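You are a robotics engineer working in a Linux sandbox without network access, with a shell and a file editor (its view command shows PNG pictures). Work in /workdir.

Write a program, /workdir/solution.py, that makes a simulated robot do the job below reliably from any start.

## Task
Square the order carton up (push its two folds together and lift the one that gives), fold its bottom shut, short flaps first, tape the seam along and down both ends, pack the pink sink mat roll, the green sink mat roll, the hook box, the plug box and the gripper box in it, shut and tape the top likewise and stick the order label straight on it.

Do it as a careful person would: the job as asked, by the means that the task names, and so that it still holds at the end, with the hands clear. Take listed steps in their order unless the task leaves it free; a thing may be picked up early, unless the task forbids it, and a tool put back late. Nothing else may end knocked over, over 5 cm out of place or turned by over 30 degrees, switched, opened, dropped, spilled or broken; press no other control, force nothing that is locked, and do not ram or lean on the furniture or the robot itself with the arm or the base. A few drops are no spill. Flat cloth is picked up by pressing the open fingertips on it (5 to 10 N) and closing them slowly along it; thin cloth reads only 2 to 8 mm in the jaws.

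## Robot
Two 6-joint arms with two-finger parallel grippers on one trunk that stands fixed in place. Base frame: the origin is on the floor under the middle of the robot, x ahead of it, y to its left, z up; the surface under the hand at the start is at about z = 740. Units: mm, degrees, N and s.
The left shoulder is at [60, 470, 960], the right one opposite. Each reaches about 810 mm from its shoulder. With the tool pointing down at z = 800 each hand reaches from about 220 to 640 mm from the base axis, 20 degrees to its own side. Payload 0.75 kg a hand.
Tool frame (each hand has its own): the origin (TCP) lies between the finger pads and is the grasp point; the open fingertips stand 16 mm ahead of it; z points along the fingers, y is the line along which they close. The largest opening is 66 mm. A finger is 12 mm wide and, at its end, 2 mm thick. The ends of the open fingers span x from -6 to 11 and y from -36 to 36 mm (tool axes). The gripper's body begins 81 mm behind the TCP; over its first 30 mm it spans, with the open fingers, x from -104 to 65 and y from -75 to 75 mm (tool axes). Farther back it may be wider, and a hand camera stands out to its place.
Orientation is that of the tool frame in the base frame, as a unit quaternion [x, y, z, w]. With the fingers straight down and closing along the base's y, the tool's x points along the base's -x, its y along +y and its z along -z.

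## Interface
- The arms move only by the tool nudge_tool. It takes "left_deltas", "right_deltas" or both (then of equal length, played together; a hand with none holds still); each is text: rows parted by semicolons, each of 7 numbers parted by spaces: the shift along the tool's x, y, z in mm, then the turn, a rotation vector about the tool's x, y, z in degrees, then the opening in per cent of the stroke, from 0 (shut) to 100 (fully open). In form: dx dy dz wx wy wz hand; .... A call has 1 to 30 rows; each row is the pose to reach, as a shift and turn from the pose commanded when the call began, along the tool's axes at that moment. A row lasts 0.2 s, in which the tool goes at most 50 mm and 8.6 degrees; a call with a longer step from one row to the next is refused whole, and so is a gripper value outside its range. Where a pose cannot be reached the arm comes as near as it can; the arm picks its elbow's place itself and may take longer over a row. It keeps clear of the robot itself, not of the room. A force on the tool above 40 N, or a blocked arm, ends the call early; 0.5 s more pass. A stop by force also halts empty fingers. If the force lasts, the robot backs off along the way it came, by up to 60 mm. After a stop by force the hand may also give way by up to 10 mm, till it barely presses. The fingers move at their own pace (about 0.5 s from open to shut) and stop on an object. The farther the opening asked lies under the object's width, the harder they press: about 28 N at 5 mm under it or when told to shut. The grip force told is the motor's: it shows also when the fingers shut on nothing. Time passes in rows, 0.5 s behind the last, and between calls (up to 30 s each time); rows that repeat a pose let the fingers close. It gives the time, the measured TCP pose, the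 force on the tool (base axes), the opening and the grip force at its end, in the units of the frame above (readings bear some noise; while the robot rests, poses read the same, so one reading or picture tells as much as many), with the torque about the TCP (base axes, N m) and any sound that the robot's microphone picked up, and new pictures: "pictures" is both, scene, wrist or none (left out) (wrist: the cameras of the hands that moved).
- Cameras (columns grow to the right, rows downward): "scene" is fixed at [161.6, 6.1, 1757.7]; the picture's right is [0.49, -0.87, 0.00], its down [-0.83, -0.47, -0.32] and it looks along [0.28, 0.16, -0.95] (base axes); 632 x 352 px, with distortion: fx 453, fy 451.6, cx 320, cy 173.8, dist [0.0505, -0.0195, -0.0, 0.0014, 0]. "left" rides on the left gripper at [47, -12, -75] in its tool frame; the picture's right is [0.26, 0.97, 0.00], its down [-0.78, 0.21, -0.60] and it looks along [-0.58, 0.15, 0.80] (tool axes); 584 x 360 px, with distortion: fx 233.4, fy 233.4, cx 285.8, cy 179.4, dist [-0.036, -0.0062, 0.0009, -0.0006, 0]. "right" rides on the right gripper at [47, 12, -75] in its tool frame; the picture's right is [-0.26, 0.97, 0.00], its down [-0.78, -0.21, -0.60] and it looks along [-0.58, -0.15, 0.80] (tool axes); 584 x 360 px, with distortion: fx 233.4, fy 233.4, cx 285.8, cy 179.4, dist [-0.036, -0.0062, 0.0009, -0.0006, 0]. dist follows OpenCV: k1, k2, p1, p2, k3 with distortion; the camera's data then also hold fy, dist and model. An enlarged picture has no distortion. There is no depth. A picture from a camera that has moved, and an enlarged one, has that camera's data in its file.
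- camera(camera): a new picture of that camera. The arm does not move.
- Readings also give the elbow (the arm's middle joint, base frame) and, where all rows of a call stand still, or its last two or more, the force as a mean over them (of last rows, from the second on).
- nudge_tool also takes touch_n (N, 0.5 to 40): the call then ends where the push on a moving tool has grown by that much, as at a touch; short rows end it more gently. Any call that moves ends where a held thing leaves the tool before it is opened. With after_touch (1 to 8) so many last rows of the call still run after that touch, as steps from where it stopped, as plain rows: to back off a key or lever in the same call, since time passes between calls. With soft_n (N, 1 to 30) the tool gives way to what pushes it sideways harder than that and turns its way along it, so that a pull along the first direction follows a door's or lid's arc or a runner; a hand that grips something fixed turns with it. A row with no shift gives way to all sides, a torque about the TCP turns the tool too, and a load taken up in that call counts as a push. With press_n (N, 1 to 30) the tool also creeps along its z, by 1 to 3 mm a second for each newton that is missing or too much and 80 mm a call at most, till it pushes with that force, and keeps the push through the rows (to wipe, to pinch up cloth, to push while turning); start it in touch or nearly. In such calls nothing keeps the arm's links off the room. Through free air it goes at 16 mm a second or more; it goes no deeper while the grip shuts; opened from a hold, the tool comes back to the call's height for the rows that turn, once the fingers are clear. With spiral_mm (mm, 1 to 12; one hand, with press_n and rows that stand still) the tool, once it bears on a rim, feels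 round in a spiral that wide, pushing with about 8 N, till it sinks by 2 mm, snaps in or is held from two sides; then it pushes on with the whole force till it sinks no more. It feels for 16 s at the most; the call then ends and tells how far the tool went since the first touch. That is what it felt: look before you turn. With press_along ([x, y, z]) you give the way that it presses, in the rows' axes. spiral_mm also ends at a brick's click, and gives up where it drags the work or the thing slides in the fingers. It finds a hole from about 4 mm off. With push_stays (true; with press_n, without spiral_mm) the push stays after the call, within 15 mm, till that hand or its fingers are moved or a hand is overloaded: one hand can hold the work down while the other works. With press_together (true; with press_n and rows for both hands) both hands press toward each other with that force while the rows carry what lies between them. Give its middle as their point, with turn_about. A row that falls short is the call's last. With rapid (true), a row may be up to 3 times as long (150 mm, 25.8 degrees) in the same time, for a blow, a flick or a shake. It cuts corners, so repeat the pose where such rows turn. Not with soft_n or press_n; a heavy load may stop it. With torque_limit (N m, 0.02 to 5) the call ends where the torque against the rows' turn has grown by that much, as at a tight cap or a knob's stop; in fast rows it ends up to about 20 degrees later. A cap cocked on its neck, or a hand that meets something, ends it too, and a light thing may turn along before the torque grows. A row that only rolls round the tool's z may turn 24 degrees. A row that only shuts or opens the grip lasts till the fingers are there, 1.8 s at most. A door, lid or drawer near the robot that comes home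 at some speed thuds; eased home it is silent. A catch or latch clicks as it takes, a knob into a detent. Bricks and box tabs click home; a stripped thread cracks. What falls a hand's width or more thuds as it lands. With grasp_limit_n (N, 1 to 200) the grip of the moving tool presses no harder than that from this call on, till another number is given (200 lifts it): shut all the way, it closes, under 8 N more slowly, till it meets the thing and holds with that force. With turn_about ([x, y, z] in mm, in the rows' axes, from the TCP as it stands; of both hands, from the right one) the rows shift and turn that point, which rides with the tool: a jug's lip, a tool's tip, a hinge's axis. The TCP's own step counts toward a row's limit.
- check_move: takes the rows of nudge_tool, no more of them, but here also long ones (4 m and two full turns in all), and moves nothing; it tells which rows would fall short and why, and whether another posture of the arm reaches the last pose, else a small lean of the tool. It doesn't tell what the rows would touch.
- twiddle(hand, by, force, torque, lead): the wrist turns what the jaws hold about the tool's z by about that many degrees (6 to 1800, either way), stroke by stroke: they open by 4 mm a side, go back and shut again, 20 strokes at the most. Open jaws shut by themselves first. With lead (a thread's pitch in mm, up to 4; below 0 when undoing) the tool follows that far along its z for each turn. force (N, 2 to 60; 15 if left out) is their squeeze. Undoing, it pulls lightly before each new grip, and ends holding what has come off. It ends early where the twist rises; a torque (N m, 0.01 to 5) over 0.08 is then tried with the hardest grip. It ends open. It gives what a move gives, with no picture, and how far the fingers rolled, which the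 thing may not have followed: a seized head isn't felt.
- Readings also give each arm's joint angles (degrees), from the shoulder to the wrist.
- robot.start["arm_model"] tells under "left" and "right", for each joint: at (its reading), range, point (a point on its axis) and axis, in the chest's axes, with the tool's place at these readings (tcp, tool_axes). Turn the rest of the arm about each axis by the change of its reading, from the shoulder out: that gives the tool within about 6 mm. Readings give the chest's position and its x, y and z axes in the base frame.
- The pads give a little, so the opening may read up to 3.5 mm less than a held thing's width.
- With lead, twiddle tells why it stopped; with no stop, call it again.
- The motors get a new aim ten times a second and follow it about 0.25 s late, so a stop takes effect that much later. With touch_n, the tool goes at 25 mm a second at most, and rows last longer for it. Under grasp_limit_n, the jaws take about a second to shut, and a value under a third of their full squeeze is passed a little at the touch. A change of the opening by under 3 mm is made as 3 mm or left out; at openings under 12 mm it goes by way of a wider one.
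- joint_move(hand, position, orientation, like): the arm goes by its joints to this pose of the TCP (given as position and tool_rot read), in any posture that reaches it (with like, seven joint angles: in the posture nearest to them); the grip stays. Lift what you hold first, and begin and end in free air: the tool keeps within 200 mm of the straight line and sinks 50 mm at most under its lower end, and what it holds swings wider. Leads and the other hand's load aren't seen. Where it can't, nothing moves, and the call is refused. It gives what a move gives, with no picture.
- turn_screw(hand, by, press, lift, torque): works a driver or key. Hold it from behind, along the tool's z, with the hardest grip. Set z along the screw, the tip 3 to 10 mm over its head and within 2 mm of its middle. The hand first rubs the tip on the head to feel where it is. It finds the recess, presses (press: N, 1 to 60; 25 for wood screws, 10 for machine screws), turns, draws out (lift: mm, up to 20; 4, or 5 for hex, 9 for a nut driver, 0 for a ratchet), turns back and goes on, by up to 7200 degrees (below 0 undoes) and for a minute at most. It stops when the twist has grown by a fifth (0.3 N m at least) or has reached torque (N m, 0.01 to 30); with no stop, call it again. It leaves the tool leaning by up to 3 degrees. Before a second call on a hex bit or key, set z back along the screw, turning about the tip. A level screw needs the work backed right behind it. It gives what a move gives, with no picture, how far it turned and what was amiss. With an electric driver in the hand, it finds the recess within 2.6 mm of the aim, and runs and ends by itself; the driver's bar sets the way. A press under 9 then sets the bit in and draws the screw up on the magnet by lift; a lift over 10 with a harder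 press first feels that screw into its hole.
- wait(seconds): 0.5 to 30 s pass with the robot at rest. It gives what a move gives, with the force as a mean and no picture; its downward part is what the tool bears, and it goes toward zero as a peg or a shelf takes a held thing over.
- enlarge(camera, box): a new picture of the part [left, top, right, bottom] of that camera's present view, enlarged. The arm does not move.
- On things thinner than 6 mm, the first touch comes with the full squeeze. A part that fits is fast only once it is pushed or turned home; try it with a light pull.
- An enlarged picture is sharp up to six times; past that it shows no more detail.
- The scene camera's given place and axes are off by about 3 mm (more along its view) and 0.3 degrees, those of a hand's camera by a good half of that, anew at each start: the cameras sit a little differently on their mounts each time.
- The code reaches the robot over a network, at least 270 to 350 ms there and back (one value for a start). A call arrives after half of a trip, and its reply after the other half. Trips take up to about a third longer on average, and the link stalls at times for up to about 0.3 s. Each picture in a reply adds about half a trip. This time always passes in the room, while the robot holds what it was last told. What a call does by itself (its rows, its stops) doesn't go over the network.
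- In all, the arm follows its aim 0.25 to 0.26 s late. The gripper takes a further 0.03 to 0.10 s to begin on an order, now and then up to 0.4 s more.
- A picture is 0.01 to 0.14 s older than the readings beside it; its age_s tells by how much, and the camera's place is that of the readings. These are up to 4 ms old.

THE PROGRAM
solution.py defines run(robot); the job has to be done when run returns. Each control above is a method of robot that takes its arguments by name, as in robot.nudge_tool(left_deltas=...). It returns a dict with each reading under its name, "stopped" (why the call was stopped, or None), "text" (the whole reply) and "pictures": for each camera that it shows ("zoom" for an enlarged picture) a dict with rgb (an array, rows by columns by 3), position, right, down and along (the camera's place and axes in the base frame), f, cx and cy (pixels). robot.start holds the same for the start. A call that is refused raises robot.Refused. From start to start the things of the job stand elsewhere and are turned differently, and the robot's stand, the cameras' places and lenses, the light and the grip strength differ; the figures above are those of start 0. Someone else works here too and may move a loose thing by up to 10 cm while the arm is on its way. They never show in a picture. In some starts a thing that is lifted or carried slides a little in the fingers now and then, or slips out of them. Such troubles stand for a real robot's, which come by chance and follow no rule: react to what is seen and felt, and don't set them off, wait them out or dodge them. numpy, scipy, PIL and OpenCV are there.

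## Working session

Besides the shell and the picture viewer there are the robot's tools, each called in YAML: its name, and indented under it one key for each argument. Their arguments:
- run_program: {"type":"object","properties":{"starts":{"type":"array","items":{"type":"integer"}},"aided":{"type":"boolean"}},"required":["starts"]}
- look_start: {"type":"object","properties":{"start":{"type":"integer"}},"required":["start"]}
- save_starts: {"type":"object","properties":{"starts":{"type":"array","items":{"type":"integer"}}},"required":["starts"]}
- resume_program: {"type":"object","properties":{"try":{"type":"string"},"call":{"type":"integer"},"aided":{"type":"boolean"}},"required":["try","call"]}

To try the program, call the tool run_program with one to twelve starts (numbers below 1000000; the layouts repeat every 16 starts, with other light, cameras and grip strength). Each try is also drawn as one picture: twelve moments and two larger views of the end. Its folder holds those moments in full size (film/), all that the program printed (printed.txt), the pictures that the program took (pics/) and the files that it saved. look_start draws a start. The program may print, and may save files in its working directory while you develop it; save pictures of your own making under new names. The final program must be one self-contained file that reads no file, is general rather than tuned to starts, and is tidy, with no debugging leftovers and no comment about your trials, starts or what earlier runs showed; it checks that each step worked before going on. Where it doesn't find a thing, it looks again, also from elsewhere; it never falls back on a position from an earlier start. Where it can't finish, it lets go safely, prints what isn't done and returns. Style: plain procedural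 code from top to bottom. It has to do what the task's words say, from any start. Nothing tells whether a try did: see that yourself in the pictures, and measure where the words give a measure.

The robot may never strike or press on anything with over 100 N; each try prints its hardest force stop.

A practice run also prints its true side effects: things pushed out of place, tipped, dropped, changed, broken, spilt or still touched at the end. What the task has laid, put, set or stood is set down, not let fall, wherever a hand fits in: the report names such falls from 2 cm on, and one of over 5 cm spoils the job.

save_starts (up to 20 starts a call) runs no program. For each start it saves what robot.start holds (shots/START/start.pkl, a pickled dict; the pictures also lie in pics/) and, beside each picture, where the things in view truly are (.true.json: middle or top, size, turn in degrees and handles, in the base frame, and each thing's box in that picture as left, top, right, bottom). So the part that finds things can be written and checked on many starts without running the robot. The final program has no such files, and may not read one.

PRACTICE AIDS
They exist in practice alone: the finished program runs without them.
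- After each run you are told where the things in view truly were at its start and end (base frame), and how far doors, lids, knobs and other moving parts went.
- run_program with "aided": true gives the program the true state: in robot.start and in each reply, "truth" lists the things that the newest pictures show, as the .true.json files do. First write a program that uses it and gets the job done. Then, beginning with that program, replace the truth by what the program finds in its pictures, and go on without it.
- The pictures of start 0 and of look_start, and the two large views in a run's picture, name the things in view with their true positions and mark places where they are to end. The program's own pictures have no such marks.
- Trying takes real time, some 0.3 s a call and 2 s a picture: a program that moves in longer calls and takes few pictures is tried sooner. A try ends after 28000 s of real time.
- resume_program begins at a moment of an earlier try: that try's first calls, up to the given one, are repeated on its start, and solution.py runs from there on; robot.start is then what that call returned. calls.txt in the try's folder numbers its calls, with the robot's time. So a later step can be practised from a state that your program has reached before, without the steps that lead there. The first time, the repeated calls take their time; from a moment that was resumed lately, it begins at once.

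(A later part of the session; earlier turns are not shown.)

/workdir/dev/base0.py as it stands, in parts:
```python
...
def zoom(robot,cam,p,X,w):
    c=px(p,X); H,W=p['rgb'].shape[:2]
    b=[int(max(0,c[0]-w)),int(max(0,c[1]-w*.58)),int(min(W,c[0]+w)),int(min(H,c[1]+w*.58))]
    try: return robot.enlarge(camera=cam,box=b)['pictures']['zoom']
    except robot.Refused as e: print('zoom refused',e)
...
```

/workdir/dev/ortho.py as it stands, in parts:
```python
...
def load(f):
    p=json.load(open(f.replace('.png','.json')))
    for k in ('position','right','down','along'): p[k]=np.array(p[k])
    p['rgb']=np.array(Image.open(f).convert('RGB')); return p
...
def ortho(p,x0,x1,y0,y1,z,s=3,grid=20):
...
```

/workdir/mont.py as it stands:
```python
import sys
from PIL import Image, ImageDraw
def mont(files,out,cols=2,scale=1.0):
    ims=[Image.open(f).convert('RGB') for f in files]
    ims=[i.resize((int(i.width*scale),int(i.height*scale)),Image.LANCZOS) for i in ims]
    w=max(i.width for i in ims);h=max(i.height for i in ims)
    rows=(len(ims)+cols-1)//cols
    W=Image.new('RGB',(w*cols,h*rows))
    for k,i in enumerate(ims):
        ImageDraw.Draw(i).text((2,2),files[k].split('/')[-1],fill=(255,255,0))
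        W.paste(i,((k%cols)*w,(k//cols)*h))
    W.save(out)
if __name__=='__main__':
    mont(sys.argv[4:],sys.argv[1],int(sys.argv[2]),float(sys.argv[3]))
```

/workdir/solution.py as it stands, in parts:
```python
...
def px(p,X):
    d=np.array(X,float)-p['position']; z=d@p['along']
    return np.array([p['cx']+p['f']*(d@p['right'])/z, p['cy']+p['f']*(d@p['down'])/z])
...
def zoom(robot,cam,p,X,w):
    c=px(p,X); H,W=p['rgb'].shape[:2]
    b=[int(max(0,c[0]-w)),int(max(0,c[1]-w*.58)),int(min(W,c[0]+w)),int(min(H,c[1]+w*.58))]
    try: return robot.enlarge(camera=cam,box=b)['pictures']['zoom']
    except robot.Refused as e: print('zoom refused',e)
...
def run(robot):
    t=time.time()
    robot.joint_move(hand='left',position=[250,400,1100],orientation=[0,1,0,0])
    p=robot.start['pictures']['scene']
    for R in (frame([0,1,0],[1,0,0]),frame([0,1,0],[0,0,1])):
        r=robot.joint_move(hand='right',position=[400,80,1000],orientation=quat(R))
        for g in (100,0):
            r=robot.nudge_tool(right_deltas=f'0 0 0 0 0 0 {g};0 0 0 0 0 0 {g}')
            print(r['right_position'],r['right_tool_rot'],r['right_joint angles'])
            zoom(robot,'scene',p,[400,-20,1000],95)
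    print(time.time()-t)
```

run_program:
  starts: [15]

```text
start 15: the program ran to its end; ended at 15 s after 11 calls; force stops 0; side effects: none; picture: runs/005_start15/film.png
truly, at the start (base frame, mm): sink mat roll middle [410.0, 310.0, 760.0], turned 0.0 degrees; order carton inside top [395.0, 120.0, 828.0], turned -90.0 degrees; sink mat roll middle [410.0, 385.0, 760.0], turned 0.0 degrees; hook box middle [345.0, -230.0, 757.0], turned 0.0 degrees; plug box middle [440.0, -230.0, 757.0], turned 0.0 degrees; gripper box middle [530.0, -230.0, 755.0], turned 0.0 degrees; order label middle [620.0, 330.0, 815.0], turned -90.0 degrees; order carton left bottom flap middle [350.0, 155.0, 749.0], turned to 0.0 degrees (shut 90.0, open 0.0); order carton back bottom flap middle [346.0, -50.0, 752.0], turned to 0.0 degrees (shut 90.0, open 0.0); order carton left wall middle [440.0, 155.0, 749.0], turned to 2.0 degrees (shut 90.0, open 0.0); order carton front bottom flap middle [346.0, 120.0, 742.0], turned to 0.0 degrees (shut 90.0, open 0.0); order carton back wall middle [440.0, -50.0, 752.0], turned to 178.0 degrees (shut 90.0, open 0.0); order carton left top flap middle [530.0, 155.0, 749.0], turned to 0.0 degrees (shut 90.0, open 0.0); order carton back top flap middle [534.0, -50.0, 752.0], turned to 0.0 degrees (shut 90.0, open 0.0); order carton front top flap middle [534.0, 120.0, 742.0], turned to 0.0 degrees (shut 90.0, open 0.0); label feeder middle [646.0, 330.0, 777.0], turned -90.0 degrees
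truly, at the end (base frame, mm): order carton middle [440.0, 120.0, 742.0], turned -90.0 degrees; sink mat roll middle [410.0, 310.0, 760.0], turned 0.0 degrees; order carton inside top [395.0, 120.0, 828.0], turned -90.0 degrees; sink mat roll middle [410.0, 385.0, 760.0], turned 0.0 degrees; hook box middle [345.0, -230.0, 757.0], turned 0.0 degrees; gripper box middle [530.0, -230.0, 755.0], turned 0.0 degrees; order label middle [620.0, 330.0, 815.0], turned -90.0 degrees; order carton left wall middle [440.0, 155.0, 749.0], turned to 2.0 degrees (shut 90.0, open 0.0); order carton front bottom flap middle [346.0, 120.0, 742.0], turned to 0.0 degrees (shut 90.0, open 0.0); order carton left bottom flap middle [350.0, 155.0, 749.0], turned to 0.0 degrees (shut 90.0, open 0.0); order carton back wall middle [440.0, -50.0, 752.0], turned to 178.0 degrees (shut 90.0, open 0.0); order carton back bottom flap middle [346.0, -50.0, 752.0], turned to 0.0 degrees (shut 90.0, open 0.0); order carton left top flap middle [530.0, 155.0, 749.0], turned to 0.0 degrees (shut 90.0, open 0.0); order carton front top flap middle [534.0, 120.0, 742.0], turned to 0.0 degrees (shut 90.0, open 0.0); order carton back top flap middle [534.0, -50.0, 752.0], turned to 0.0 degrees (shut 90.0, open 0.0); door lever middle [139.0, 672.0, 1021.0], turned to -0.0 degrees (shut 0.0, open 40.0)
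truly, parts that move: order carton left bottom flap turns from 90 (shut) to 0 (open) degrees: 0 at the start, 0 to 0 on the way, 0 at the end; order carton back bottom flap turns from 90 (shut) to 0 (open) degrees: 0 at the start, 0 to 0 on the way, 0 at the end; order carton left wall turns from 90 (shut) to 0 (open) degrees: 2 at the start, 2 to 2 on the way, 2 at the end; order carton front bottom flap turns from 90 (shut) to 0 (open) degrees: 0 at the start, 0 to 0 on the way, 0 at the end; order carton back wall turns from 90 (shut) to 0 (open) degrees: 178 at the start, 178 to 178 on the way, 178 at the end; order carton left top flap turns from 90 (shut) to 0 (open) degrees: 0 at the start, 0 to 0 on the way, 0 at the end; order carton back top flap turns from 90 (shut) to 0 (open) degrees: 0 at the start, 0 to 0 on the way, 0 at the end; order carton front top flap turns from 90 (shut) to 0 (open) degrees: 0 at the start, 0 to 0 on the way, 0 at the end
[397.0, 81.8, 991.0] [0.713, 0.002, -0.004, -0.701] [46.1, 39.1, 0.0, 83.4, 117.9, 52.3, 138.3]
[397.1, 80.9, 988.6] [0.714, 0.0, -0.005, -0.7] [46.1, 39.1, 0.0, 83.7, 118.1, 52.3, 138.2]
[397.5, 80.7, 988.4] [0.508, 0.502, 0.49, -0.5] [46.1, 39.2, 0.0, 83.7, 118.3, 52.3, 48.5]
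[397.4, 80.7, 988.4] [0.507, 0.502, 0.491, -0.5] [46.0, 39.2, 0.0, 83.7, 118.2, 52.4, 48.5]
7.522979497909546
```

```bash
cd /workdir; D=$(ls -d runs/* | tail -1); cat $D/printed.txt; cat > /tmp/a.py <<E
import sys,glob; sys.path.insert(0,'dev')
from ortho import *
ims=[ortho(load(f),270,530,-190,120,1000,2.4) for f in sorted(glob.glob('$D/pics/*zoom.png'))]
Image.fromarray(np.vstack([np.hstack(ims[:2]),np.hstack(ims[2:])])).point(lambda v:255*(v/255)**.6).save('pics/o.png')
E
python3 /tmp/a.py
```

```text
[397.0, 81.8, 991.0] [0.713, 0.002, -0.004, -0.701] [46.1, 39.1, 0.0, 83.4, 117.9, 52.3, 138.3]
[397.1, 80.9, 988.6] [0.714, 0.0, -0.005, -0.7] [46.1, 39.1, 0.0, 83.7, 118.1, 52.3, 138.2]
[397.5, 80.7, 988.4] [0.508, 0.502, 0.49, -0.5] [46.1, 39.2, 0.0, 83.7, 118.3, 52.3, 48.5]
[397.4, 80.7, 988.4] [0.507, 0.502, 0.491, -0.5] [46.0, 39.2, 0.0, 83.7, 118.2, 52.4, 48.5]
7.522979497909546
```

View /workdir/pics/o.png

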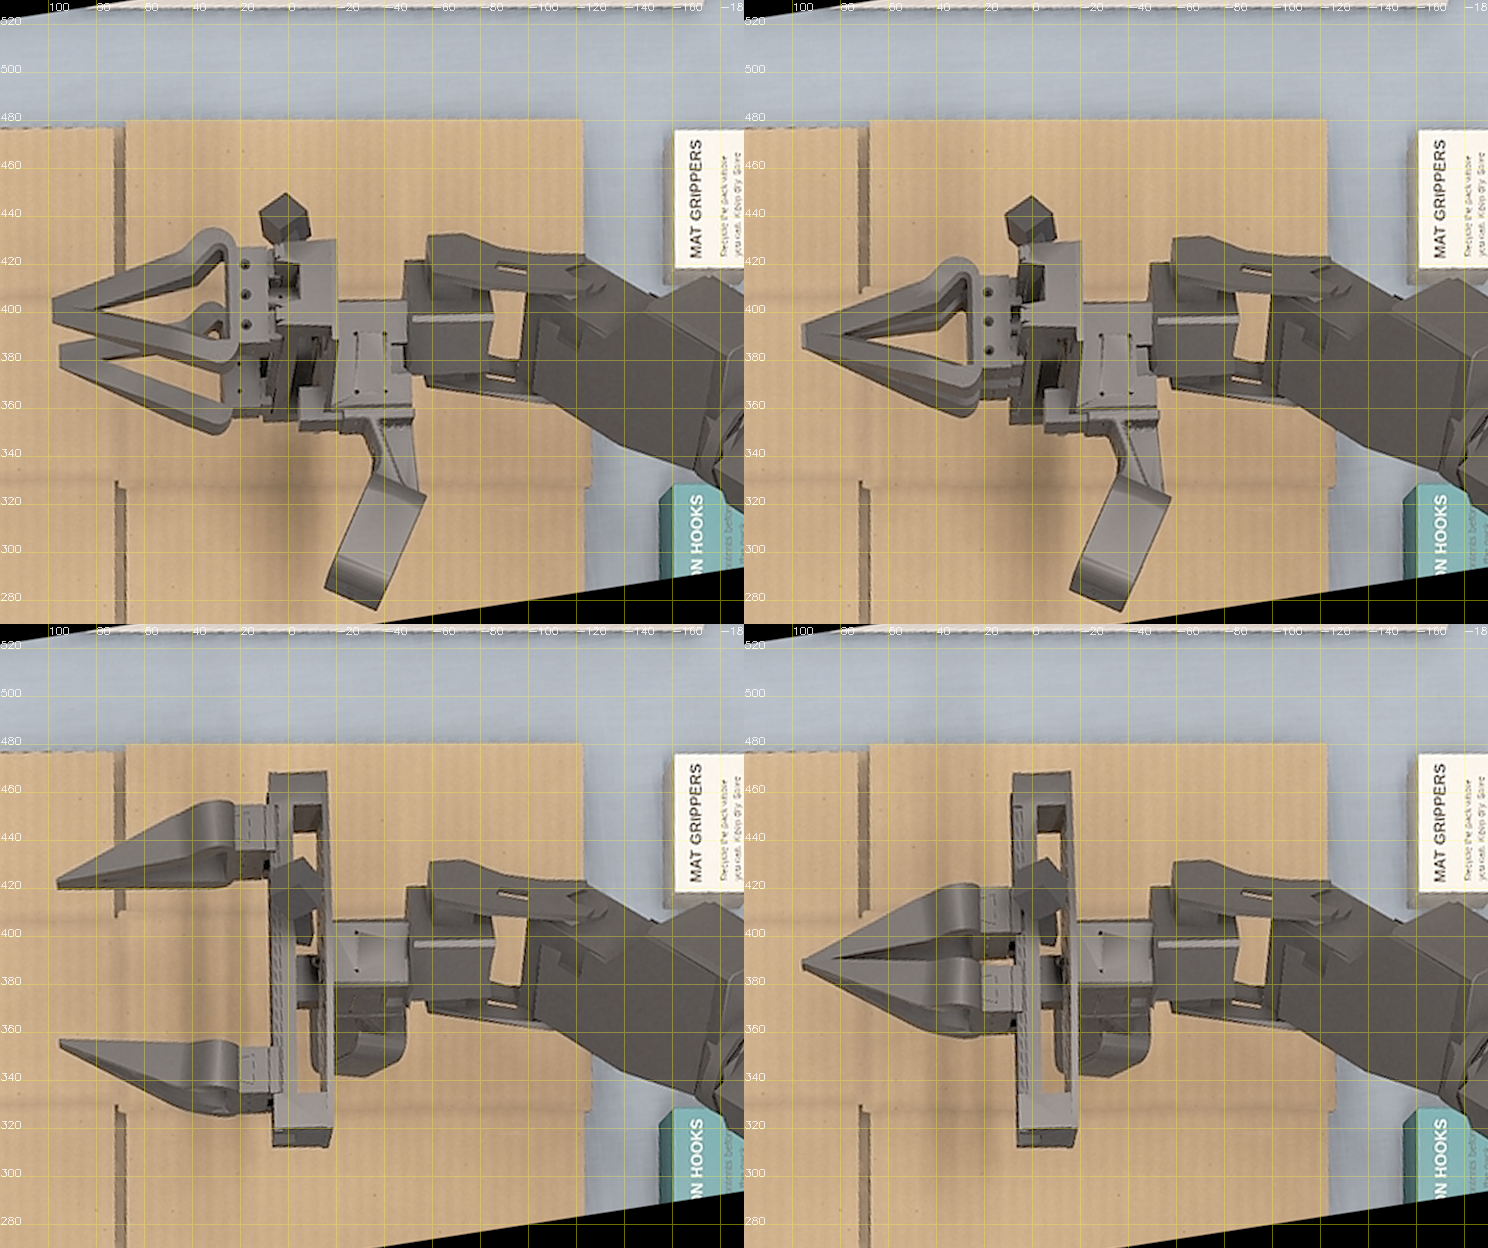

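```bash
cd /workdir
cat > dev/lib.py <<'E'
import numpy as np, json, cv2
from scipy.spatial.transform import Rotation as Rot
A=lambda *v: np.array(v[0] if len(v)==1 else v,float)
unit=lambda v: A(v)/np.linalg.norm(v)
X,Y,Z=np.eye(3)
rad=np.radians
def turn(axis,deg): return Rot.from_rotvec(unit(axis)*rad(deg)).as_matrix()
def frame(z,x):
    z=unit(z); x=unit(A(x)-(A(x)@z)*z); return np.column_stack([x,np.cross(z,x),z])
def quat(R): return [float(v) for v in Rot.from_matrix(R).as_quat()]
def rotvec(R): return np.degrees(Rot.from_matrix(R).as_rotvec())
def px(p,P):
    d=np.array(P,float)-p['position']; z=d@p['along']
    return np.array([p['cx']+p['f']*(d@p['right'])/z, p['cy']+p['f']*(d@p['down'])/z])
S=dict(cmd={},grip={},last=None)
HANDS=('left','right')
def init(robot):
    S['robot']=robot; S['last']=robot.start
    for h in HANDS:
        S['cmd'][h]=pose(h); S['grip'][h]=100 if robot.start[h+'_gripper_width']>30 else 0
def pose(h):
    r=S['last']; return A(r[h+'_position']),Rot.from_quat(r[h+'_tool_rot']).as_matrix()
def force(h): return A(S['last'].get(h+'_mean force',S['last'][h+'_force']))
def width(h): return S['last'][h+'_gripper_width']
def jump(h,p,R,like=None):
    kw={} if like is None else dict(like=list(map(float,like)))
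    S['last']=S['robot'].joint_move(hand=h,position=list(map(float,p)),orientation=quat(R),**kw); S['cmd'][h]=(A(p),R)
    if S['last']['stopped']: print('JUMP STOP',h,S['last']['stopped'])
def between(a,b,t): return a[0]+(b[0]-a[0])*t, a[1]@Rot.from_rotvec(rad(rotvec(a[1].T@b[1]))*t).as_matrix()
def move(step=30,deg=7,hold=0,pictures=None,opts={},**ways):
    """ways: hand -> list of (p,R[,grip]); all hands pass their waypoints together"""
    n=max(len(w) for w in ways.values()); rows={h:[] for h in ways}
    cur={h:S['cmd'][h] for h in ways}; g=dict(S['grip'])
    for k in range(n):
        tgt={}
        for h,w in ways.items():
            q=w[min(k,len(w)-1)]; tgt[h]=(A(q[0]),q[1])
            if len(q)>2: g[h]=q[2]
        m=max(1,*[int(np.ceil(max(np.linalg.norm(tgt[h][0]-cur[h][0])/step,np.linalg.norm(rotvec(cur[h][1].T@tgt[h][1]))/deg))) for h in ways])
        for i in range(1,m+1):
            for h in ways: rows[h].append((*between(cur[h],tgt[h],i/m),g[h]))
        cur=tgt
    for h in ways: rows[h]+=[rows[h][-1]]*hold
    N=len(next(iter(rows.values())))
    for i in range(0,N,30):
        kw=dict(opts)
        for h in ways:
            p0,R0=S['cmd'][h]
            kw[h+'_deltas']=';'.join(' '.join('%.2f'%v for v in (*(R0.T@(p-p0)),*rotvec(R0.T@R),gg)) for p,R,gg in rows[h][i:i+30])
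        if pictures and i+30>=N: kw['pictures']=pictures
        r=S['last']=S['robot'].nudge_tool(**kw)
        for h in ways:
            p,R,gg=rows[h][i:i+30][-1]; S['cmd'][h]=(p,R); S['grip'][h]=gg
        if r['stopped']:
            print('STOP',r['stopped'])
            for h in ways: S['cmd'][h]=pose(h)
            return False
    return True
def grip(h,g,**opts): return move(hold=1,opts=opts,**{h:[(*S['cmd'][h],g)]})
def wait(t): S['last']=S['robot'].wait(seconds=t)
def snap(P=(440,40,800),w=130):
    p=S.setdefault('scene',None) or S['robot'].camera(camera='scene')['pictures']['scene']; S['scene']=p
    c=px(p,P); H,W=p['rgb'].shape[:2]; w=w*p['f']/474*1350/np.linalg.norm(p['position']-A(P))
    r=S['robot'].enlarge(camera='scene',box=[int(max(0,c[0]-w)),int(max(0,c[1]-w*.56)),int(min(W,c[0]+w)),int(min(H,c[1]+w*.56))])
    S['last']={**S['last'],'truth':r.get('truth',[])}
    return r['pictures']['zoom']
def truth(): return {t['name'].replace('order carton ',''):t for t in S['last'].get('truth',[])}
def f1(v): return np.round(A(v),1).tolist()
def log(tag,hands=HANDS,full=False):
    s=f"{tag} t={S['last'].get('time_s')}"
    for h in hands:
        p,R=pose(h); s+=f" | {h[0]} p={np.round(p).astype(int).tolist()} e={np.round(p-S['cmd'][h][0]).astype(int).tolist()} F={np.round(force(h)).astype(int).tolist()} w={width(h)}"
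    T=truth()
    s+=' || '+' '.join(f"{''.join(w[:2] for w in k.split()[:2])}={t['now']:.0f}" for k,t in sorted(T.items()) if 'now' in t and 'door' not in k)
    if 'inside' in T: s+=f" in={np.round(T['inside']['top']).astype(int).tolist()},{T['inside']['yaw']}"
    if S['last'].get('sound'): s+=' SOUND '+str(S['last']['sound'])
    print(s)
E
cat > dev/e1.py <<'E'
def run(robot):
    init(robot)
    RL=lambda a: turn(X,-a)@frame(-Z,Y*-1)   # left hand leaning out, camera toward the carton
    RR=lambda a: turn(X,a)@frame(-Z,Y)
    tip=lambda P,R: (A(P)-16*R[:,2],R)
    jump('left',*tip([440,265,900],RL(20))); jump('right',*tip([440,-190,900],RR(15)))
    print(S['last']['text'])
    move(left=[tip([440,265,770],RL(20))],right=[tip([440,-190,770],RR(15))],hold=2); log('above')
    for h in HANDS:
        p,R=S['cmd'][h]
        move(step=5,opts=dict(touch_n=5),**{h:[(p-40*Z,R)]}); log('touch'); print(S['last']['text'])
        wait(1); log('w')
    snap()
    for k in range(8):
        move(step=3,hold=2,left=[(S['cmd']['left'][0]-5*Y+(k==0)*3*Z,S['cmd']['left'][1])],right=[(S['cmd']['right'][0]+4*Y+(k==0)*3*Z,S['cmd']['right'][1])]); log('push')
    snap()
E
cat > b.sh <<'E'
#!/bin/bash
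cd /workdir; cat dev/lib.py dev/$1.py > solution.py
E
chmod +x b.sh; ./b.sh e1
cat > last.sh <<'E'
#!/bin/bash
# print the log of the newest run and make a montage of its pictures
cd /workdir; D=$(ls -dt runs/* | head -1); echo $D; cut -c1-${W:-260} $D/printed.txt | tail -n ${N:-200}
F=$(ls $D/pics/*.png | grep -v '/000_' | grep -E "${G:-zoom}" | tail -n ${1:-12})
[ -n "$F" ] && python3 mont.py pics/m.png ${C:-3} ${SC:-0.8} $F
E
chmod +x last.sh
```

```text
(no output)
```

run_program:
  starts: [15]
  aided: true

```text
start 15: the program ran to its end; ended at 29 s after 18 calls; force stops 0; side effects: order carton right is still touched; order carton left is still touched; picture: runs/006_start15/film.png
truly, at the start (base frame, mm): sink mat roll middle [410.0, 310.0, 760.0], turned 0.0 degrees; order carton inside top [395.0, 120.0, 828.0], turned -90.0 degrees; sink mat roll middle [410.0, 385.0, 760.0], turned 0.0 degrees; hook box middle [345.0, -230.0, 757.0], turned 0.0 degrees; plug box middle [440.0, -230.0, 757.0], turned 0.0 degrees; gripper box middle [530.0, -230.0, 755.0], turned 0.0 degrees; order label middle [620.0, 330.0, 815.0], turned -90.0 degrees; order carton left bottom flap middle [350.0, 155.0, 749.0], turned to 0.0 degrees (shut 90.0, open 0.0); order carton back bottom flap middle [346.0, -50.0, 752.0], turned to 0.0 degrees (shut 90.0, open 0.0); order carton left wall middle [440.0, 155.0, 749.0], turned to 2.0 degrees (shut 90.0, open 0.0); order carton front bottom flap middle [346.0, 120.0, 742.0], turned to 0.0 degrees (shut 90.0, open 0.0); order carton back wall middle [440.0, -50.0, 752.0], turned to 178.0 degrees (shut 90.0, open 0.0); order carton left top flap middle [530.0, 155.0, 749.0], turned to 0.0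 degrees (shut 90.0, open 0.0); order carton back top flap middle [534.0, -50.0, 752.0], turned to 0.0 degrees (shut 90.0, open 0.0); order carton front top flap middle [534.0, 120.0, 742.0], turned to 0.0 degrees (shut 90.0, open 0.0); label feeder middle [646.0, 330.0, 777.0], turned -90.0 degrees
truly, at the end (base frame, mm): sink mat roll middle [410.0, 310.0, 760.0], turned 0.0 degrees; order carton inside top [397.0, 120.0, 828.0], turned -91.0 degrees; sink mat roll middle [410.0, 385.0, 760.0], turned 0.0 degrees; hook box middle [345.0, -230.0, 757.0], turned 0.0 degrees; plug box middle [440.0, -230.0, 757.0], turned 0.0 degrees; gripper box middle [530.0, -230.0, 755.0], turned 0.0 degrees; order label middle [620.0, 330.0, 815.0], turned -90.0 degrees; order carton left wall middle [442.0, 155.0, 749.0], turned to 2.0 degrees (shut 90.0, open 0.0); order carton left bottom flap middle [352.0, 156.0, 749.0], turned to 0.0 degrees (shut 90.0, open 0.0); order carton left top flap middle [532.0, 154.0, 749.0], turned to 0.0 degrees (shut 90.0, open 0.0); order carton back wall middle [440.0, -50.0, 752.0], turned to 178.0 degrees (shut 90.0, open 0.0); order carton front bottom flap middle [348.0, 121.0, 742.0], turned to 0.0 degrees (shut 90.0, open 0.0); order carton back top flap middle [533.0, -51.0, 752.0], turned to 0.0 degrees (shut 90.0, open 0.0); order carton front top flap middle [535.0, 119.0, 742.0], turned to 0.0 degrees (shut 90.0, open 0.0); order carton back bottom flap middle [346.0, -49.0, 752.0], turned to 0.0 degrees (shut 90.0, open 0.0); red tape gun middle [458.0, -358.0, 769.0], turned 5.0 degrees
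truly, parts that move: order carton left bottom flap turns from 90 (shut) to 0 (open) degrees: 0 at the start, 0 to 0 on the way, 0 at the end; order carton back bottom flap turns from 90 (shut) to 0 (open) degrees: 0 at the start, 0 to 0 on the way, 0 at the end; order carton left wall turns from 90 (shut) to 0 (open) degrees: 2 at the start, 2 to 2 on the way, 2 at the end; order carton front bottom flap turns from 90 (shut) to 0 (open) degrees: 0 at the start, 0 to 0 on the way, 0 at the end; order carton back wall turns from 90 (shut) to 0 (open) degrees: 178 at the start, 178 to 178 on the way, 178 at the end; order carton left top flap turns from 90 (shut) to 0 (open) degrees: 0 at the start, 0 to 0 on the way, 0 at the end; order carton back top flap turns from 90 (shut) to 0 (open) degrees: 0 at the start, 0 to 0 on the way, 0 at the end; order carton front top flap turns from 90 (shut) to 0 (open) degrees: 0 at the start, 0 to 0 on the way, 0 at the end
ion: [437.7, -194.3, 757.0]
right_tool_rot: [0.7, 0.703, 0.084, -0.094]
right_force: [-2.5, -2.8, 1.7]
right_wrist_torque: [0.06, -0.12, -0.02]
right_gripper_width: 65.9
right_finger_force: 0.1
right_joint angles: [30.7, 37.4, 0.0, 97.4, 20.1, 40.2, 105.6]
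right_elbow: [257.1, -353.1, 1162.1]
right joints allow a turn about the tool's z of: [70.0, -280.0]
chest position: [-0.0, -0.1, 960.0]
chest axes: [[1.0, 0.0, 0.0001], [0.0, 1.0, 0.0], [-0.0001, 0.0, 1.0]]
stopped in row 8 (right hand): the force on the tool changed by as much as was asked; the commanded pose now lies on the row's line, as far along as the tool got
w t=14.1 | l p=[435, 271, 759] e=[-1, 1, 0] F=[-1, 0, 0] w=65.9 | r p=[438, -194, 757] e=[0, 0, 0] F=[0, -1, 1] w=65.9 || babo=0 bato=0 bawa=178 frbo=0 frto=0 lebo=0 leto=0 lewa=2 in=[395, 120, 828],-90.0
push t=16.8 | l p=[434, 269, 759] e=[-3, 3, -3] F=[-1, 1, 0] w=65.9 | r p=[437, -195, 758] e=[-1, -4, -2] F=[-2, -2, 0] w=65.9 || babo=0 bato=0 bawa=178 frbo=0 lebo=0 leto=0 lewa=2 in=[395, 120, 828],-90.0
push t=18.4 | l p=[433, 264, 760] e=[-4, 3, -2] F=[-3, 1, 0] w=65.9 | r p=[437, -190, 759] e=[-1, -4, -1] F=[-3, -2, 0] w=65.9 || babo=0 bato=0 bawa=178 frbo=0 lebo=0 leto=0 lewa=2 in=[395, 120, 828],-90.0
push t=20.1 | l p=[434, 258, 763] e=[-2, 3, 0] F=[-4, 2, 1] w=65.9 | r p=[438, -186, 762] e=[0, -4, 2] F=[-4, -3, 1] w=65.9 || babo=0 bato=0 bawa=178 frbo=0 lebo=0 leto=0 lewa=2 in=[395, 120, 828],-90.0
push t=21.7 | l p=[434, 253, 764] e=[-2, 3, 2] F=[-4, 2, 2] w=65.9 | r p=[438, -182, 762] e=[0, -4, 2] F=[-4, -3, 2] w=65.9 || babo=0 bato=0 bawa=178 frbo=0 frto=0 lebo=0 leto=0 lewa=2 in=[395, 120, 828],-90.0
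push t=23.4 | l p=[437, 251, 764] e=[0, 5, 2] F=[-5, 4, 3] w=65.9 | r p=[439, -182, 761] e=[1, -7, 1] F=[-4, -5, 2] w=65.9 || babo=0 bato=0 bawa=178 frbo=0 frto=0 lebo=0 leto=0 lewa=2 in=[396, 120, 828],-90.0
push t=24.9 | l p=[438, 249, 765] e=[2, 9, 2] F=[-4, 5, 3] w=65.9 | r p=[441, -181, 761] e=[3, -11, 1] F=[-4, -7, 2] w=65.9 || babo=0 bato=0 bawa=178 frbo=0 frto=0 lebo=0 leto=0 lewa=2 in=[396, 120, 828],-90.0
push t=26.6 | l p=[439, 248, 765] e=[3, 13, 2] F=[-6, 8, 6] w=65.5 | r p=[442, -181, 759] e=[4, -14, -1] F=[-5, -8, 1] w=65.9 || babo=0 bato=0 bawa=178 frbo=0 frto=0 lebo=0 leto=0 lewa=2 in=[396, 120, 828],-91.0
push t=28.3 | l p=[441, 246, 765] e=[5, 16, 3] F=[-6, 9, 8] w=65.9 | r p=[443, -180, 758] e=[5, -18, -2] F=[-5, -9, 2] w=65.9 || babo=0 bato=0 bawa=178 frbo=0 frto=0 lebo=0 leto=0 lewa=2 in=[397, 120, 828],-91.0
```

```bash
cd /workdir; C=2 SC=1 ./last.sh | grep -v -E "chest|elbow|finger_force|torque"
```

```text
runs/006_start15
time_s: 3.6
left_position: [438.0, 270.4, 911.1]
left_tool_rot: [-0.693, 0.701, -0.116, -0.123]
left_force: [0.7, -0.2, 1.8]
left_gripper_width: 65.9
left_joint angles: [19.2, 14.9, 0.0, 101.8, 21.9, 59.1, 97.9]
right_position: [437.4, -194.4, 900.0]
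right_tool_rot: [0.699, 0.705, 0.073, -0.094]
right_force: [5.7, 3.2, -1.1]
right_gripper_width: 65.9
right_joint angles: [30.8, 22.8, 0.0, 90.7, 14.4, 61.8, 113.9]
above t=5.8 | l p=[437, 270, 781] e=[-3, 0, -4] F=[1, -1, 2] w=65.9 | r p=[437, -194, 781] e=[-3, 0, -5] F=[1, 0, 2] w=65.9 || babo=0 bato=0 bawa=178 frbo=0 frto=0 lebo=0 leto=0 lewa=2 in=[395, 120, 828],-90.0
STOP stopped in row 7 (left hand): the force on the tool changed by as much as was asked; the commanded pose now lies on the row's line, as far along as the tool got
touch t=8.0 | l p=[436, 270, 759] e=[0, 0, 0] F=[2, -2, 1] w=65.9 | r p=[437, -195, 781] e=[-3, 0, -5] F=[-1, -1, 0] w=65.9 || babo=0 bato=0 bawa=178 frbo=0 frto=0 lebo=0 leto=0 lewa=2 in=[395, 120, 828],-90.0
time_s: 8.0
left_position: [436.4, 270.5, 759.3]
left_tool_rot: [-0.696, 0.697, -0.117, -0.126]
left_force: [1.6, -2.0, 1.3]
left_gripper_width: 65.9
left_joint angles: [19.2, 32.7, 0.0, 108.2, 32.2, 37.5, 83.5]
right_position: [436.7, -194.6, 780.7]
right_tool_rot: [0.7, 0.703, 0.083, -0.093]
right_force: [-0.9, -0.7, -0.1]
right_gripper_width: 65.9
right_joint angles: [30.8, 34.3, 0.0, 97.5, 18.9, 43.1, 107.2]
left joints allow a turn about the tool's z of: [260.0, -90.0]
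stopped in row 7 (left hand): the force on the tool changed by as much as was asked; the commanded pose now lies on the row's line, as far along as the tool got
w t=9.9 | l p=[435, 271, 759] e=[-1, 0, 0] F=[2, -1, 0] w=65.9 | r p=[437, -195, 781] e=[-3, 0, -5] F=[-1, 0, 0] w=65.9 || babo=0 bato=0 bawa=178 frbo=0 frto=0 lebo=0 leto=0 lewa=2 in=[395, 120, 828],-90.0
STOP stopped in row 8 (right hand): the force on the tool changed by as much as was asked; the commanded pose now lies on the row's line, as far along as the tool got
touch t=12.3 | l p=[435, 271, 759] e=[-1, 0, 0] F=[-1, 1, 0] w=65.9 | r p=[438, -194, 757] e=[0, 0, 0] F=[-2, -3, 2] w=65.9 || babo=0 bato=0 bawa=178 frbo=0 frto=0 lebo=0 leto=0 lewa=2 in=[395, 120, 828],-90.0
time_s: 12.3
left_position: [435.1, 271.0, 759.0]
left_tool_rot: [-0.695, 0.698, -0.114, -0.128]
left_force: [-0.9, 1.1, 0.4]
left_gripper_width: 65.9
left_joint angles: [19.2, 32.7, 0.0, 108.3, 32.0, 37.9, 83.6]
right_position: [437.7, -194.3, 757.0]
right_tool_rot: [0.7, 0.703, 0.084, -0.094]
right_force: [-2.5, -2.8, 1.7]
right_gripper_width: 65.9
right_joint angles: [30.7, 37.4, 0.0, 97.4, 20.1, 40.2, 105.6]
right joints allow a turn about the tool's z of: [70.0, -280.0]
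stopped in row 8 (right hand): the force on the tool changed by as much as was asked; the commanded pose now lies on the row's line, as far along as the tool got
w t=14.1 | l p=[435, 271, 759] e=[-1, 1, 0] F=[-1, 0, 0] w=65.9 | r p=[438, -194, 757] e=[0, 0, 0] F=[0, -1, 1] w=65.9 || babo=0 bato=0 bawa=178 frbo=0 frto=0 lebo=0 leto=0 lewa=2 in=[395, 120, 828],-90.0
push t=16.8 | l p=[434, 269, 759] e=[-3, 3, -3] F=[-1, 1, 0] w=65.9 | r p=[437, -195, 758] e=[-1, -4, -2] F=[-2, -2, 0] w=65.9 || babo=0 bato=0 bawa=178 frbo=0 lebo=0 leto=0 lewa=2 in=[395, 120, 828],-90.0
push t=18.4 | l p=[433, 264, 760] e=[-4, 3, -2] F=[-3, 1, 0] w=65.9 | r p=[437, -190, 759] e=[-1, -4, -1] F=[-3, -2, 0] w=65.9 || babo=0 bato=0 bawa=178 frbo=0 lebo=0 leto=0 lewa=2 in=[395, 120, 828],-90.0
push t=20.1 | l p=[434, 258, 763] e=[-2, 3, 0] F=[-4, 2, 1] w=65.9 | r p=[438, -186, 762] e=[0, -4, 2] F=[-4, -3, 1] w=65.9 || babo=0 bato=0 bawa=178 frbo=0 lebo=0 leto=0 lewa=2 in=[395, 120, 828],-90.0
push t=21.7 | l p=[434, 253, 764] e=[-2, 3, 2] F=[-4, 2, 2] w=65.9 | r p=[438, -182, 762] e=[0, -4, 2] F=[-4, -3, 2] w=65.9 || babo=0 bato=0 bawa=178 frbo=0 frto=0 lebo=0 leto=0 lewa=2 in=[395, 120, 828],-90.0
push t=23.4 | l p=[437, 251, 764] e=[0, 5, 2] F=[-5, 4, 3] w=65.9 | r p=[439, -182, 761] e=[1, -7, 1] F=[-4, -5, 2] w=65.9 || babo=0 bato=0 bawa=178 frbo=0 frto=0 lebo=0 leto=0 lewa=2 in=[396, 120, 828],-90.0
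push t=24.9 | l p=[438, 249, 765] e=[2, 9, 2] F=[-4, 5, 3] w=65.9 | r p=[441, -181, 761] e=[3, -11, 1] F=[-4, -7, 2] w=65.9 || babo=0 bato=0 bawa=178 frbo=0 frto=0 lebo=0 leto=0 lewa=2 in=[396, 120, 828],-90.0
push t=26.6 | l p=[439, 248, 765] e=[3, 13, 2] F=[-6, 8, 6] w=65.5 | r p=[442, -181, 759] e=[4, -14, -1] F=[-5, -8, 1] w=65.9 || babo=0 bato=0 bawa=178 frbo=0 frto=0 lebo=0 leto=0 lewa=2 in=[396, 120, 828],-91.0
push t=28.3 | l p=[441, 246, 765] e=[5, 16, 3] F=[-6, 9, 8] w=65.9 | r p=[443, -180, 758] e=[5, -18, -2] F=[-5, -9, 2] w=65.9 || babo=0 bato=0 bawa=178 frbo=0 frto=0 lebo=0 leto=0 lewa=2 in=[397, 120, 828],-91.0
```

View /workdir/pics/m.png

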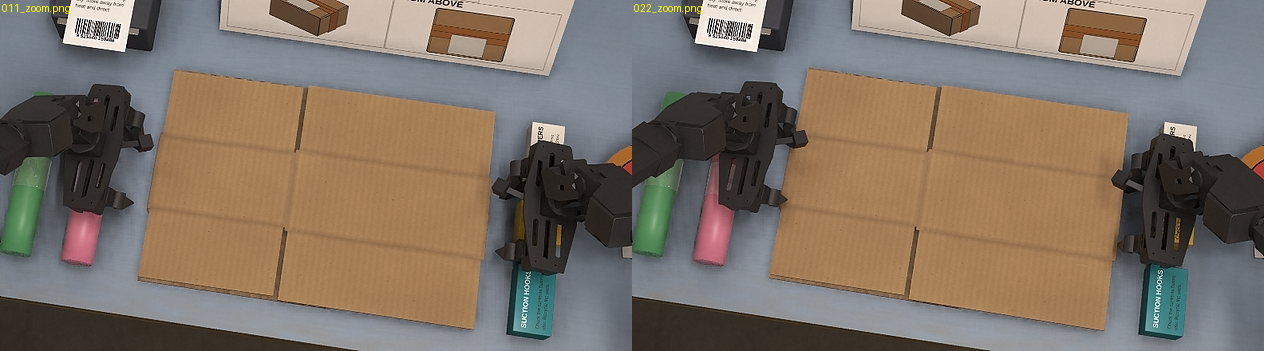

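```bash
cd /workdir
cat >> dev/lib.py <<'E'
import pickle,base64,zlib
_log=open('log.txt','w')
def print(*a): _log.write(' '.join(map(str,a))+'\n'); _log.flush()
def ck(name):
    wait(0.5)
    d={k:v for k,v in S.items() if k not in('robot','last')}; d['time']=S['last']['time_s']
    if d.get('scene'): d['scene']={**d['scene'],'rgb':np.zeros(d['scene']['rgb'].shape,np.uint8)}
    pickle.dump(d,open(f'ck_{name}.pkl','wb'))
def resume(robot):
    S.update(pickle.loads(zlib.decompress(base64.b64decode(CK)))); S['robot']=robot; S['last']=robot.start
tip=lambda P,R,*g: (A(P)-16*R[:,2],R,*g)
E
cat > b.sh <<'E'
#!/bin/bash
cd /workdir; cat dev/${LIB:-lib}.py dev/$1.py > solution.py
if [ -n "$2" ]; then python3 - $2 $3 >> solution.py <<'P'
import sys,glob,pickle,base64,zlib
D=glob.glob(f'runs/{sys.argv[1]}*')[0]
f=glob.glob(f'{D}/**/ck_{sys.argv[2]}.pkl',recursive=True)[0]
b=open(f,'rb').read(); t=pickle.loads(b)['time']
c=min((abs(float(l.split()[1])-t),int(l.split()[0])) for l in open(D+'/calls.txt') if 'wait' in l)
print('CK=%r'%base64.b64encode(zlib.compress(b)).decode())
print(D,'call',c[1],file=sys.stderr)
P
fi
E
sed -i 's#\$D/printed.txt#$(find $D -name log.txt)#' last.sh
cat > dev/e1.py <<'E'
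RL=lambda a: turn(X,-a)@frame(-Z,Y*-1)   # left hand leaning out, camera toward the carton
RR=lambda a: turn(X,a)@frame(-Z,Y)
def run(robot):
    init(robot)
    jump('left',*tip([440,265,900],RL(20))); jump('right',*tip([440,-190,900],RR(15)))
    move(left=[tip([440,265,770],RL(20))],right=[tip([440,-190,770],RR(15))])
    move(step=8,left=[tip([440,265,746],RL(20)),tip([440,228,746],RL(25))],right=[tip([440,-190,746],RR(15)),tip([440,-160,746],RR(25))],hold=2); log('push')
    for th in (4,8,14,22,32,45,60,75,90,100):
        r=157
        move(step=8,hold=1,right=[tip([440,-r*np.cos(rad(th))+min(th,10)*.3,746+r*np.sin(rad(th))],RR(min(25+th*1.2,70)))],left=[tip([440,230,746+max(0,th-30)*.6],RL(min(25+max(0,th-20)*.5,55)))]); log(f'th{th}')
        if th in (14,45,75,100): snap()
    ck('a')
    move(step=8,hold=1,right=[tip([440,-100,900],RR(70))]); log('rel'); wait(3); log('rel'); snap()
E
./b.sh e1
```

```text
(no output)
```

run_program:
  starts: [15]
  aided: true

```text
start 15: the program ran to its end; ended at 39 s after 23 calls; force stops 0; side effects: order carton right is still touched; order green is still touched; picture: runs/007_start15/film.png
truly, at the start (base frame, mm): sink mat roll middle [410.0, 310.0, 760.0], turned 0.0 degrees; order carton inside top [395.0, 120.0, 828.0], turned -90.0 degrees; sink mat roll middle [410.0, 385.0, 760.0], turned 0.0 degrees; hook box middle [345.0, -230.0, 757.0], turned 0.0 degrees; plug box middle [440.0, -230.0, 757.0], turned 0.0 degrees; gripper box middle [530.0, -230.0, 755.0], turned 0.0 degrees; order label middle [620.0, 330.0, 815.0], turned -90.0 degrees; order carton left bottom flap middle [350.0, 155.0, 749.0], turned to 0.0 degrees (shut 90.0, open 0.0); order carton back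 bottom flap middle [346.0, -50.0, 752.0], turned to 0.0 degrees (shut 90.0, open 0.0); order carton left wall middle [440.0, 155.0, 749.0], turned to 2.0 degrees (shut 90.0, open 0.0); order carton front bottom flap middle [346.0, 120.0, 742.0], turned to 0.0 degrees (shut 90.0, open 0.0); order carton back wall middle [440.0, -50.0, 752.0], turned to 178.0 degrees (shut 90.0, open 0.0); order carton left top flap middle [530.0, 155.0, 749.0], turned to 0.0 degrees (shut 90.0, open 0.0); order carton back top flap middle [534.0, -50.0, 752.0], turned to 0.0 degrees (shut 90.0, open 0.0); order carton front top flap middle [534.0, 120.0, 742.0], turned to 0.0 degrees (shut 90.0, open 0.0); label feeder middle [646.0, 330.0, 777.0], turned -90.0 degrees
truly, at the end (base frame, mm): sink mat roll middle [411.0, 310.0, 760.0], turned 0.0 degrees; order carton inside top [404.0, 187.0, 864.0], turned -90.0 degrees; sink mat roll middle [406.0, 364.0, 760.0], turned -8.0 degrees; hook box middle [345.0, -230.0, 757.0], turned 0.0 degrees; plug box middle [440.0, -230.0, 757.0], turned 0.0 degrees; gripper box middle [530.0, -230.0, 755.0], turned 0.0 degrees; order label middle [620.0, 330.0, 815.0], turned -90.0 degrees; order carton left wall middle [448.0, 197.0, 784.0], turned to 7.3 degrees (shut 90.0, open 0.0); order carton left bottom flap middle [359.0, 197.0, 784.0], turned to -0.0 degrees (shut 90.0, open 0.0); order carton right wall middle [448.0, -31.0, 861.0], turned to 7.3 degrees (shut 90.0, open 0.0); order carton front bottom flap middle [354.0, 158.0, 782.0], turned to 0.3 degrees (shut 90.0, open 0.0); order carton right bottom flap middle [358.0, -31.0, 861.0], turned to 0.4 degrees (shut 90.0, open 0.0); order carton left top flap middle [538.0,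 196.0, 784.0], turned to 0.1 degrees (shut 90.0, open 0.0); order carton back wall middle [448.0, 8.0, 863.0], turned to 172.7 degrees (shut 90.0, open 0.0); order carton right top flap middle [538.0, -31.0, 861.0], turned to 0.2 degrees (shut 90.0, open 0.0); order carton front top flap middle [542.0, 158.0, 782.0], turned to 0.0 degrees (shut 90.0, open 0.0)
truly, parts that move: order carton left bottom flap turns from 90 (shut) to 0 (open) degrees: 0 at the start, 0 to 0 on the way, -0 at the end; order carton back bottom flap turns from 90 (shut) to 0 (open) degrees: 0 at the start, -0.1 to 0.1 on the way, -0.1 at the end; order carton left wall turns from 90 (shut) to 0 (open) degrees: 2 at the start, 2 to 12.2 on the way, 7.3 at the end; order carton front bottom flap turns from 90 (shut) to 0 (open) degrees: 0 at the start, 0 to 0.3 on the way, 0.3 at the end; order carton back wall turns from 90 (shut) to 0 (open) degrees: 178 at the start, 167.8 to 178 on the way, 172.7 at the end; order carton left top flap turns from 90 (shut) to 0 (open) degrees: 0 at the start, 0 to 0.1 on the way, 0.1 at the end; order carton back top flap turns from 90 (shut) to 0 (open) degrees: 0 at the start, 0 to 0.1 on the way, 0.1 at the end; order carton front top flap turns from 90 (shut) to 0 (open) degrees: 0 at the start, 0 to 0.1 on the way, 0 at the end
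```

```bash
cd /workdir; ./last.sh
```

```text
runs/007_start15
push t=8.2 | l p=[444, 263, 759] e=[4, 28, -1] F=[-9, 19, 19] w=65.9 | r p=[441, -177, 756] e=[1, -10, -4] F=[-2, -6, 6] w=65.5 || babo=0 bato=0 bawa=178 frbo=0 frto=0 lebo=0 leto=0 lewa=2 in=[399, 126, 829],-90.0
th4 t=9.7 | l p=[446, 260, 759] e=[6, 24, -1] F=[-3, 14, 15] w=65.9 | r p=[442, -179, 757] e=[2, -16, -14] F=[0, -6, 6] w=65.9 || babo=0 bato=0 bawa=178 frbo=0 frto=0 lebo=0 leto=0 lewa=2 in=[401, 124, 830],-90.0
th8 t=11.1 | l p=[446, 260, 759] e=[6, 24, -1] F=[-5, 15, 16] w=65.9 | r p=[444, -179, 769] e=[4, -17, -12] F=[2, -8, 6] w=65.9 || babo=0 bato=0 bawa=178 frbo=0 frto=0 lebo=0 leto=0 lewa=2 in=[401, 128, 834],-90.0
th14 t=12.6 | l p=[446, 261, 759] e=[6, 24, -1] F=[-5, 14, 14] w=65.9 | r p=[446, -178, 787] e=[6, -18, -9] F=[1, -11, 10] w=65.9 || babo=0 bato=0 bawa=178 frbo=0 frto=0 lebo=0 leto=0 lewa=2 in=[402, 132, 840],-90.0
th22 t=15.1 | l p=[447, 261, 759] e=[7, 24, -1] F=[-4, 14, 17] w=65.9 | r p=[450, -174, 810] e=[10, -19, -5] F=[1, -9, 8] w=65.9 || babo=0 bato=0 bawa=178 frbo=0 frto=0 lebo=0 leto=0 lewa=2 in=[403, 139, 848],-89.0
th32 t=17.0 | l p=[448, 262, 759] e=[8, 24, -2] F=[-4, 16, 16] w=65.9 | r p=[456, -165, 840] e=[16, -21, 3] F=[-2, -15, 19] w=65.9 || babo=0 bato=0 bawa=178 frbo=0 frto=0 lebo=0 leto=0 lewa=2 in=[405, 147, 857],-89.0
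th45 t=19.0 | l p=[453, 267, 763] e=[13, 28, -4] F=[0, 13, 7] w=65.9 | r p=[460, -158, 856] e=[20, -35, -6] F=[-7, -21, 11] w=65.9 || babo=0 bato=0 bawa=178 frbo=0 frto=0 lebo=0 leto=0 lewa=2 in=[411, 155, 867],-89.0
th60 t=21.8 | l p=[445, 252, 774] e=[5, 10, -2] F=[-1, 6, 11] w=65.9 | r p=[432, -94, 867] e=[-8, -4, -21] F=[-1, -1, -3] w=65.9 || babo=0 bato=0 bawa=168 lebo=0 leto=0 lewa=12 ribo=-0 rito=0 riwa=12 in=[404, 156, 864],-95.0
th75 t=24.0 | l p=[448, 256, 784] e=[8, 13, 1] F=[-1, 8, 16] w=65.9 | r p=[438, -59, 886] e=[-2, -6, -18] F=[-2, -3, 0] w=65.9 || babo=0 bato=0 bawa=168 lebo=0 leto=0 lewa=12 ribo=-0 rito=0 riwa=12 in=[404, 188, 868],-94.0
th90 t=26.7 | l p=[448, 256, 790] e=[8, 12, -1] F=[1, 8, 11] w=65.9 | r p=[438, -18, 896] e=[-2, -6, -13] F=[-5, -3, 1] w=65.9 || babo=0 bato=0 bawa=171 lebo=0 lewa=9 ribo=-0 rito=0 riwa=9 in=[408, 206, 875],-91.0
th100 t=28.6 | l p=[448, 256, 791] e=[8, 13, -7] F=[4, 5, 2] w=65.9 | r p=[459, -6, 901] e=[19, -21, -5] F=[-5, -13, 6] w=65.9 || babo=-0 bato=0 bawa=178 lebo=-0 lewa=2 ribo=0 rito=0 riwa=2 in=[412, 218, 880],-88.0
rel t=34.8 | l p=[442, 249, 791] e=[2, 6, -6] F=[2, 2, 2] w=65.9 | r p=[436, -114, 888] e=[-4, 1, -18] F=[6, 2, -4] w=65.9 || bawa=173 frbo=0 frto=0 lebo=-0 leto=0 lewa=7 ribo=0 rito=0 riwa=7 in=[404, 187, 864],-90.0
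rel t=38.7 | l p=[441, 249, 791] e=[1, 6, -6] F=[3, 2, 2] w=65.9 | r p=[436, -115, 888] e=[-4, 0, -18] F=[3, 2, -3] w=65.9 || bawa=173 frbo=0 frto=0 lebo=-0 leto=0 lewa=7 ribo=0 rito=0 riwa=7 in=[404, 187, 864],-90.0
```

View /workdir/pics/m.png

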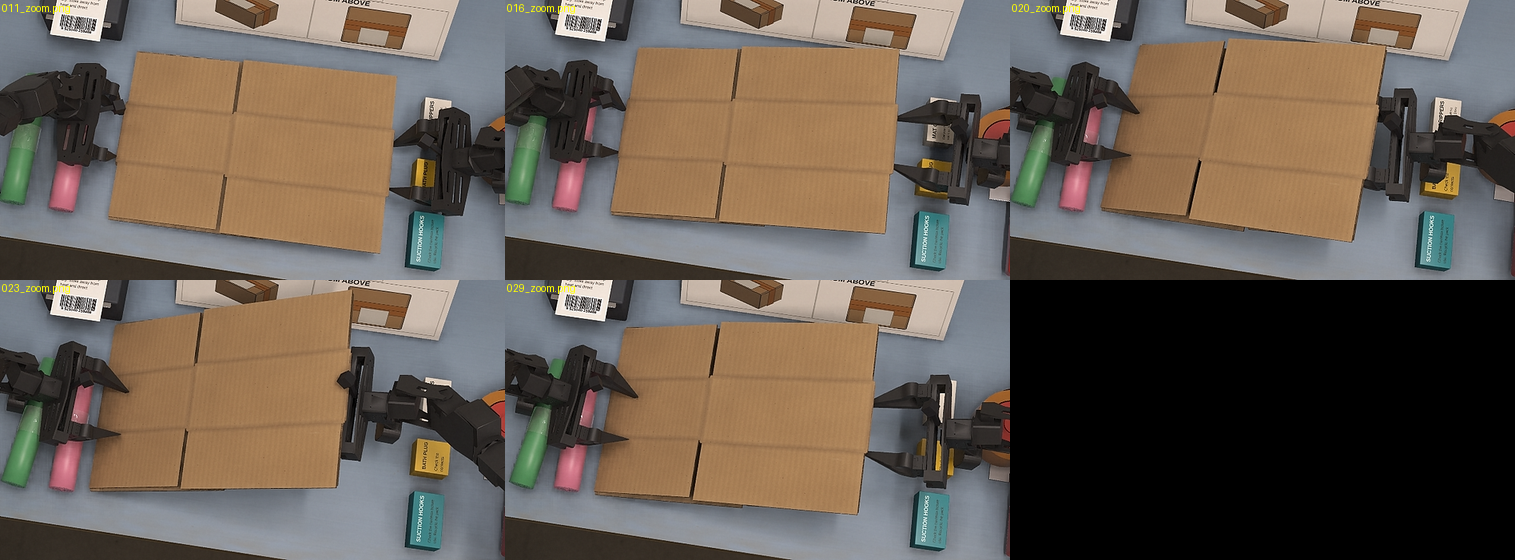

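```bash
cd /workdir; cat > dev/e1.py <<'E'
RL=lambda a: turn(X,-a)@frame(-Z,Y)   # left hand leaning out, bracket toward the carton
RR=lambda a: turn(X,a)@frame(-Z,Y)
def run(robot):
    init(robot)
    RL=lambda a: turn(X,-a)@frame(-Z,-Y)
    jump('left',*tip([440,265,900],RL(10))); jump('right',*tip([440,-190,900],RR(15)))
    move(left=[tip([440,265,770],RL(10))],right=[tip([440,-190,770],RR(15))])
    move(step=8,left=[tip([440,265,748],RL(10)),tip([440,240,748],RL(10))],right=[tip([440,-190,748],RR(15)),tip([440,-172,748],RR(20))],hold=2); log('push')
    for z in (760,770,780,790):
        move(step=5,hold=1,right=[tip([440,-171+(z-748)*.1,z],RR(20))]); log(f'z{z}')
    snap()
    for y in (-160,-150,-140,-130):
        move(step=5,hold=1,right=[tip([440,y,790],RR(20))],left=[tip([440,235,748],RL(10))]); log(f'y{y}')
    snap()
    ck('a')
E
./b.sh e1
```

```text
(no output)
```

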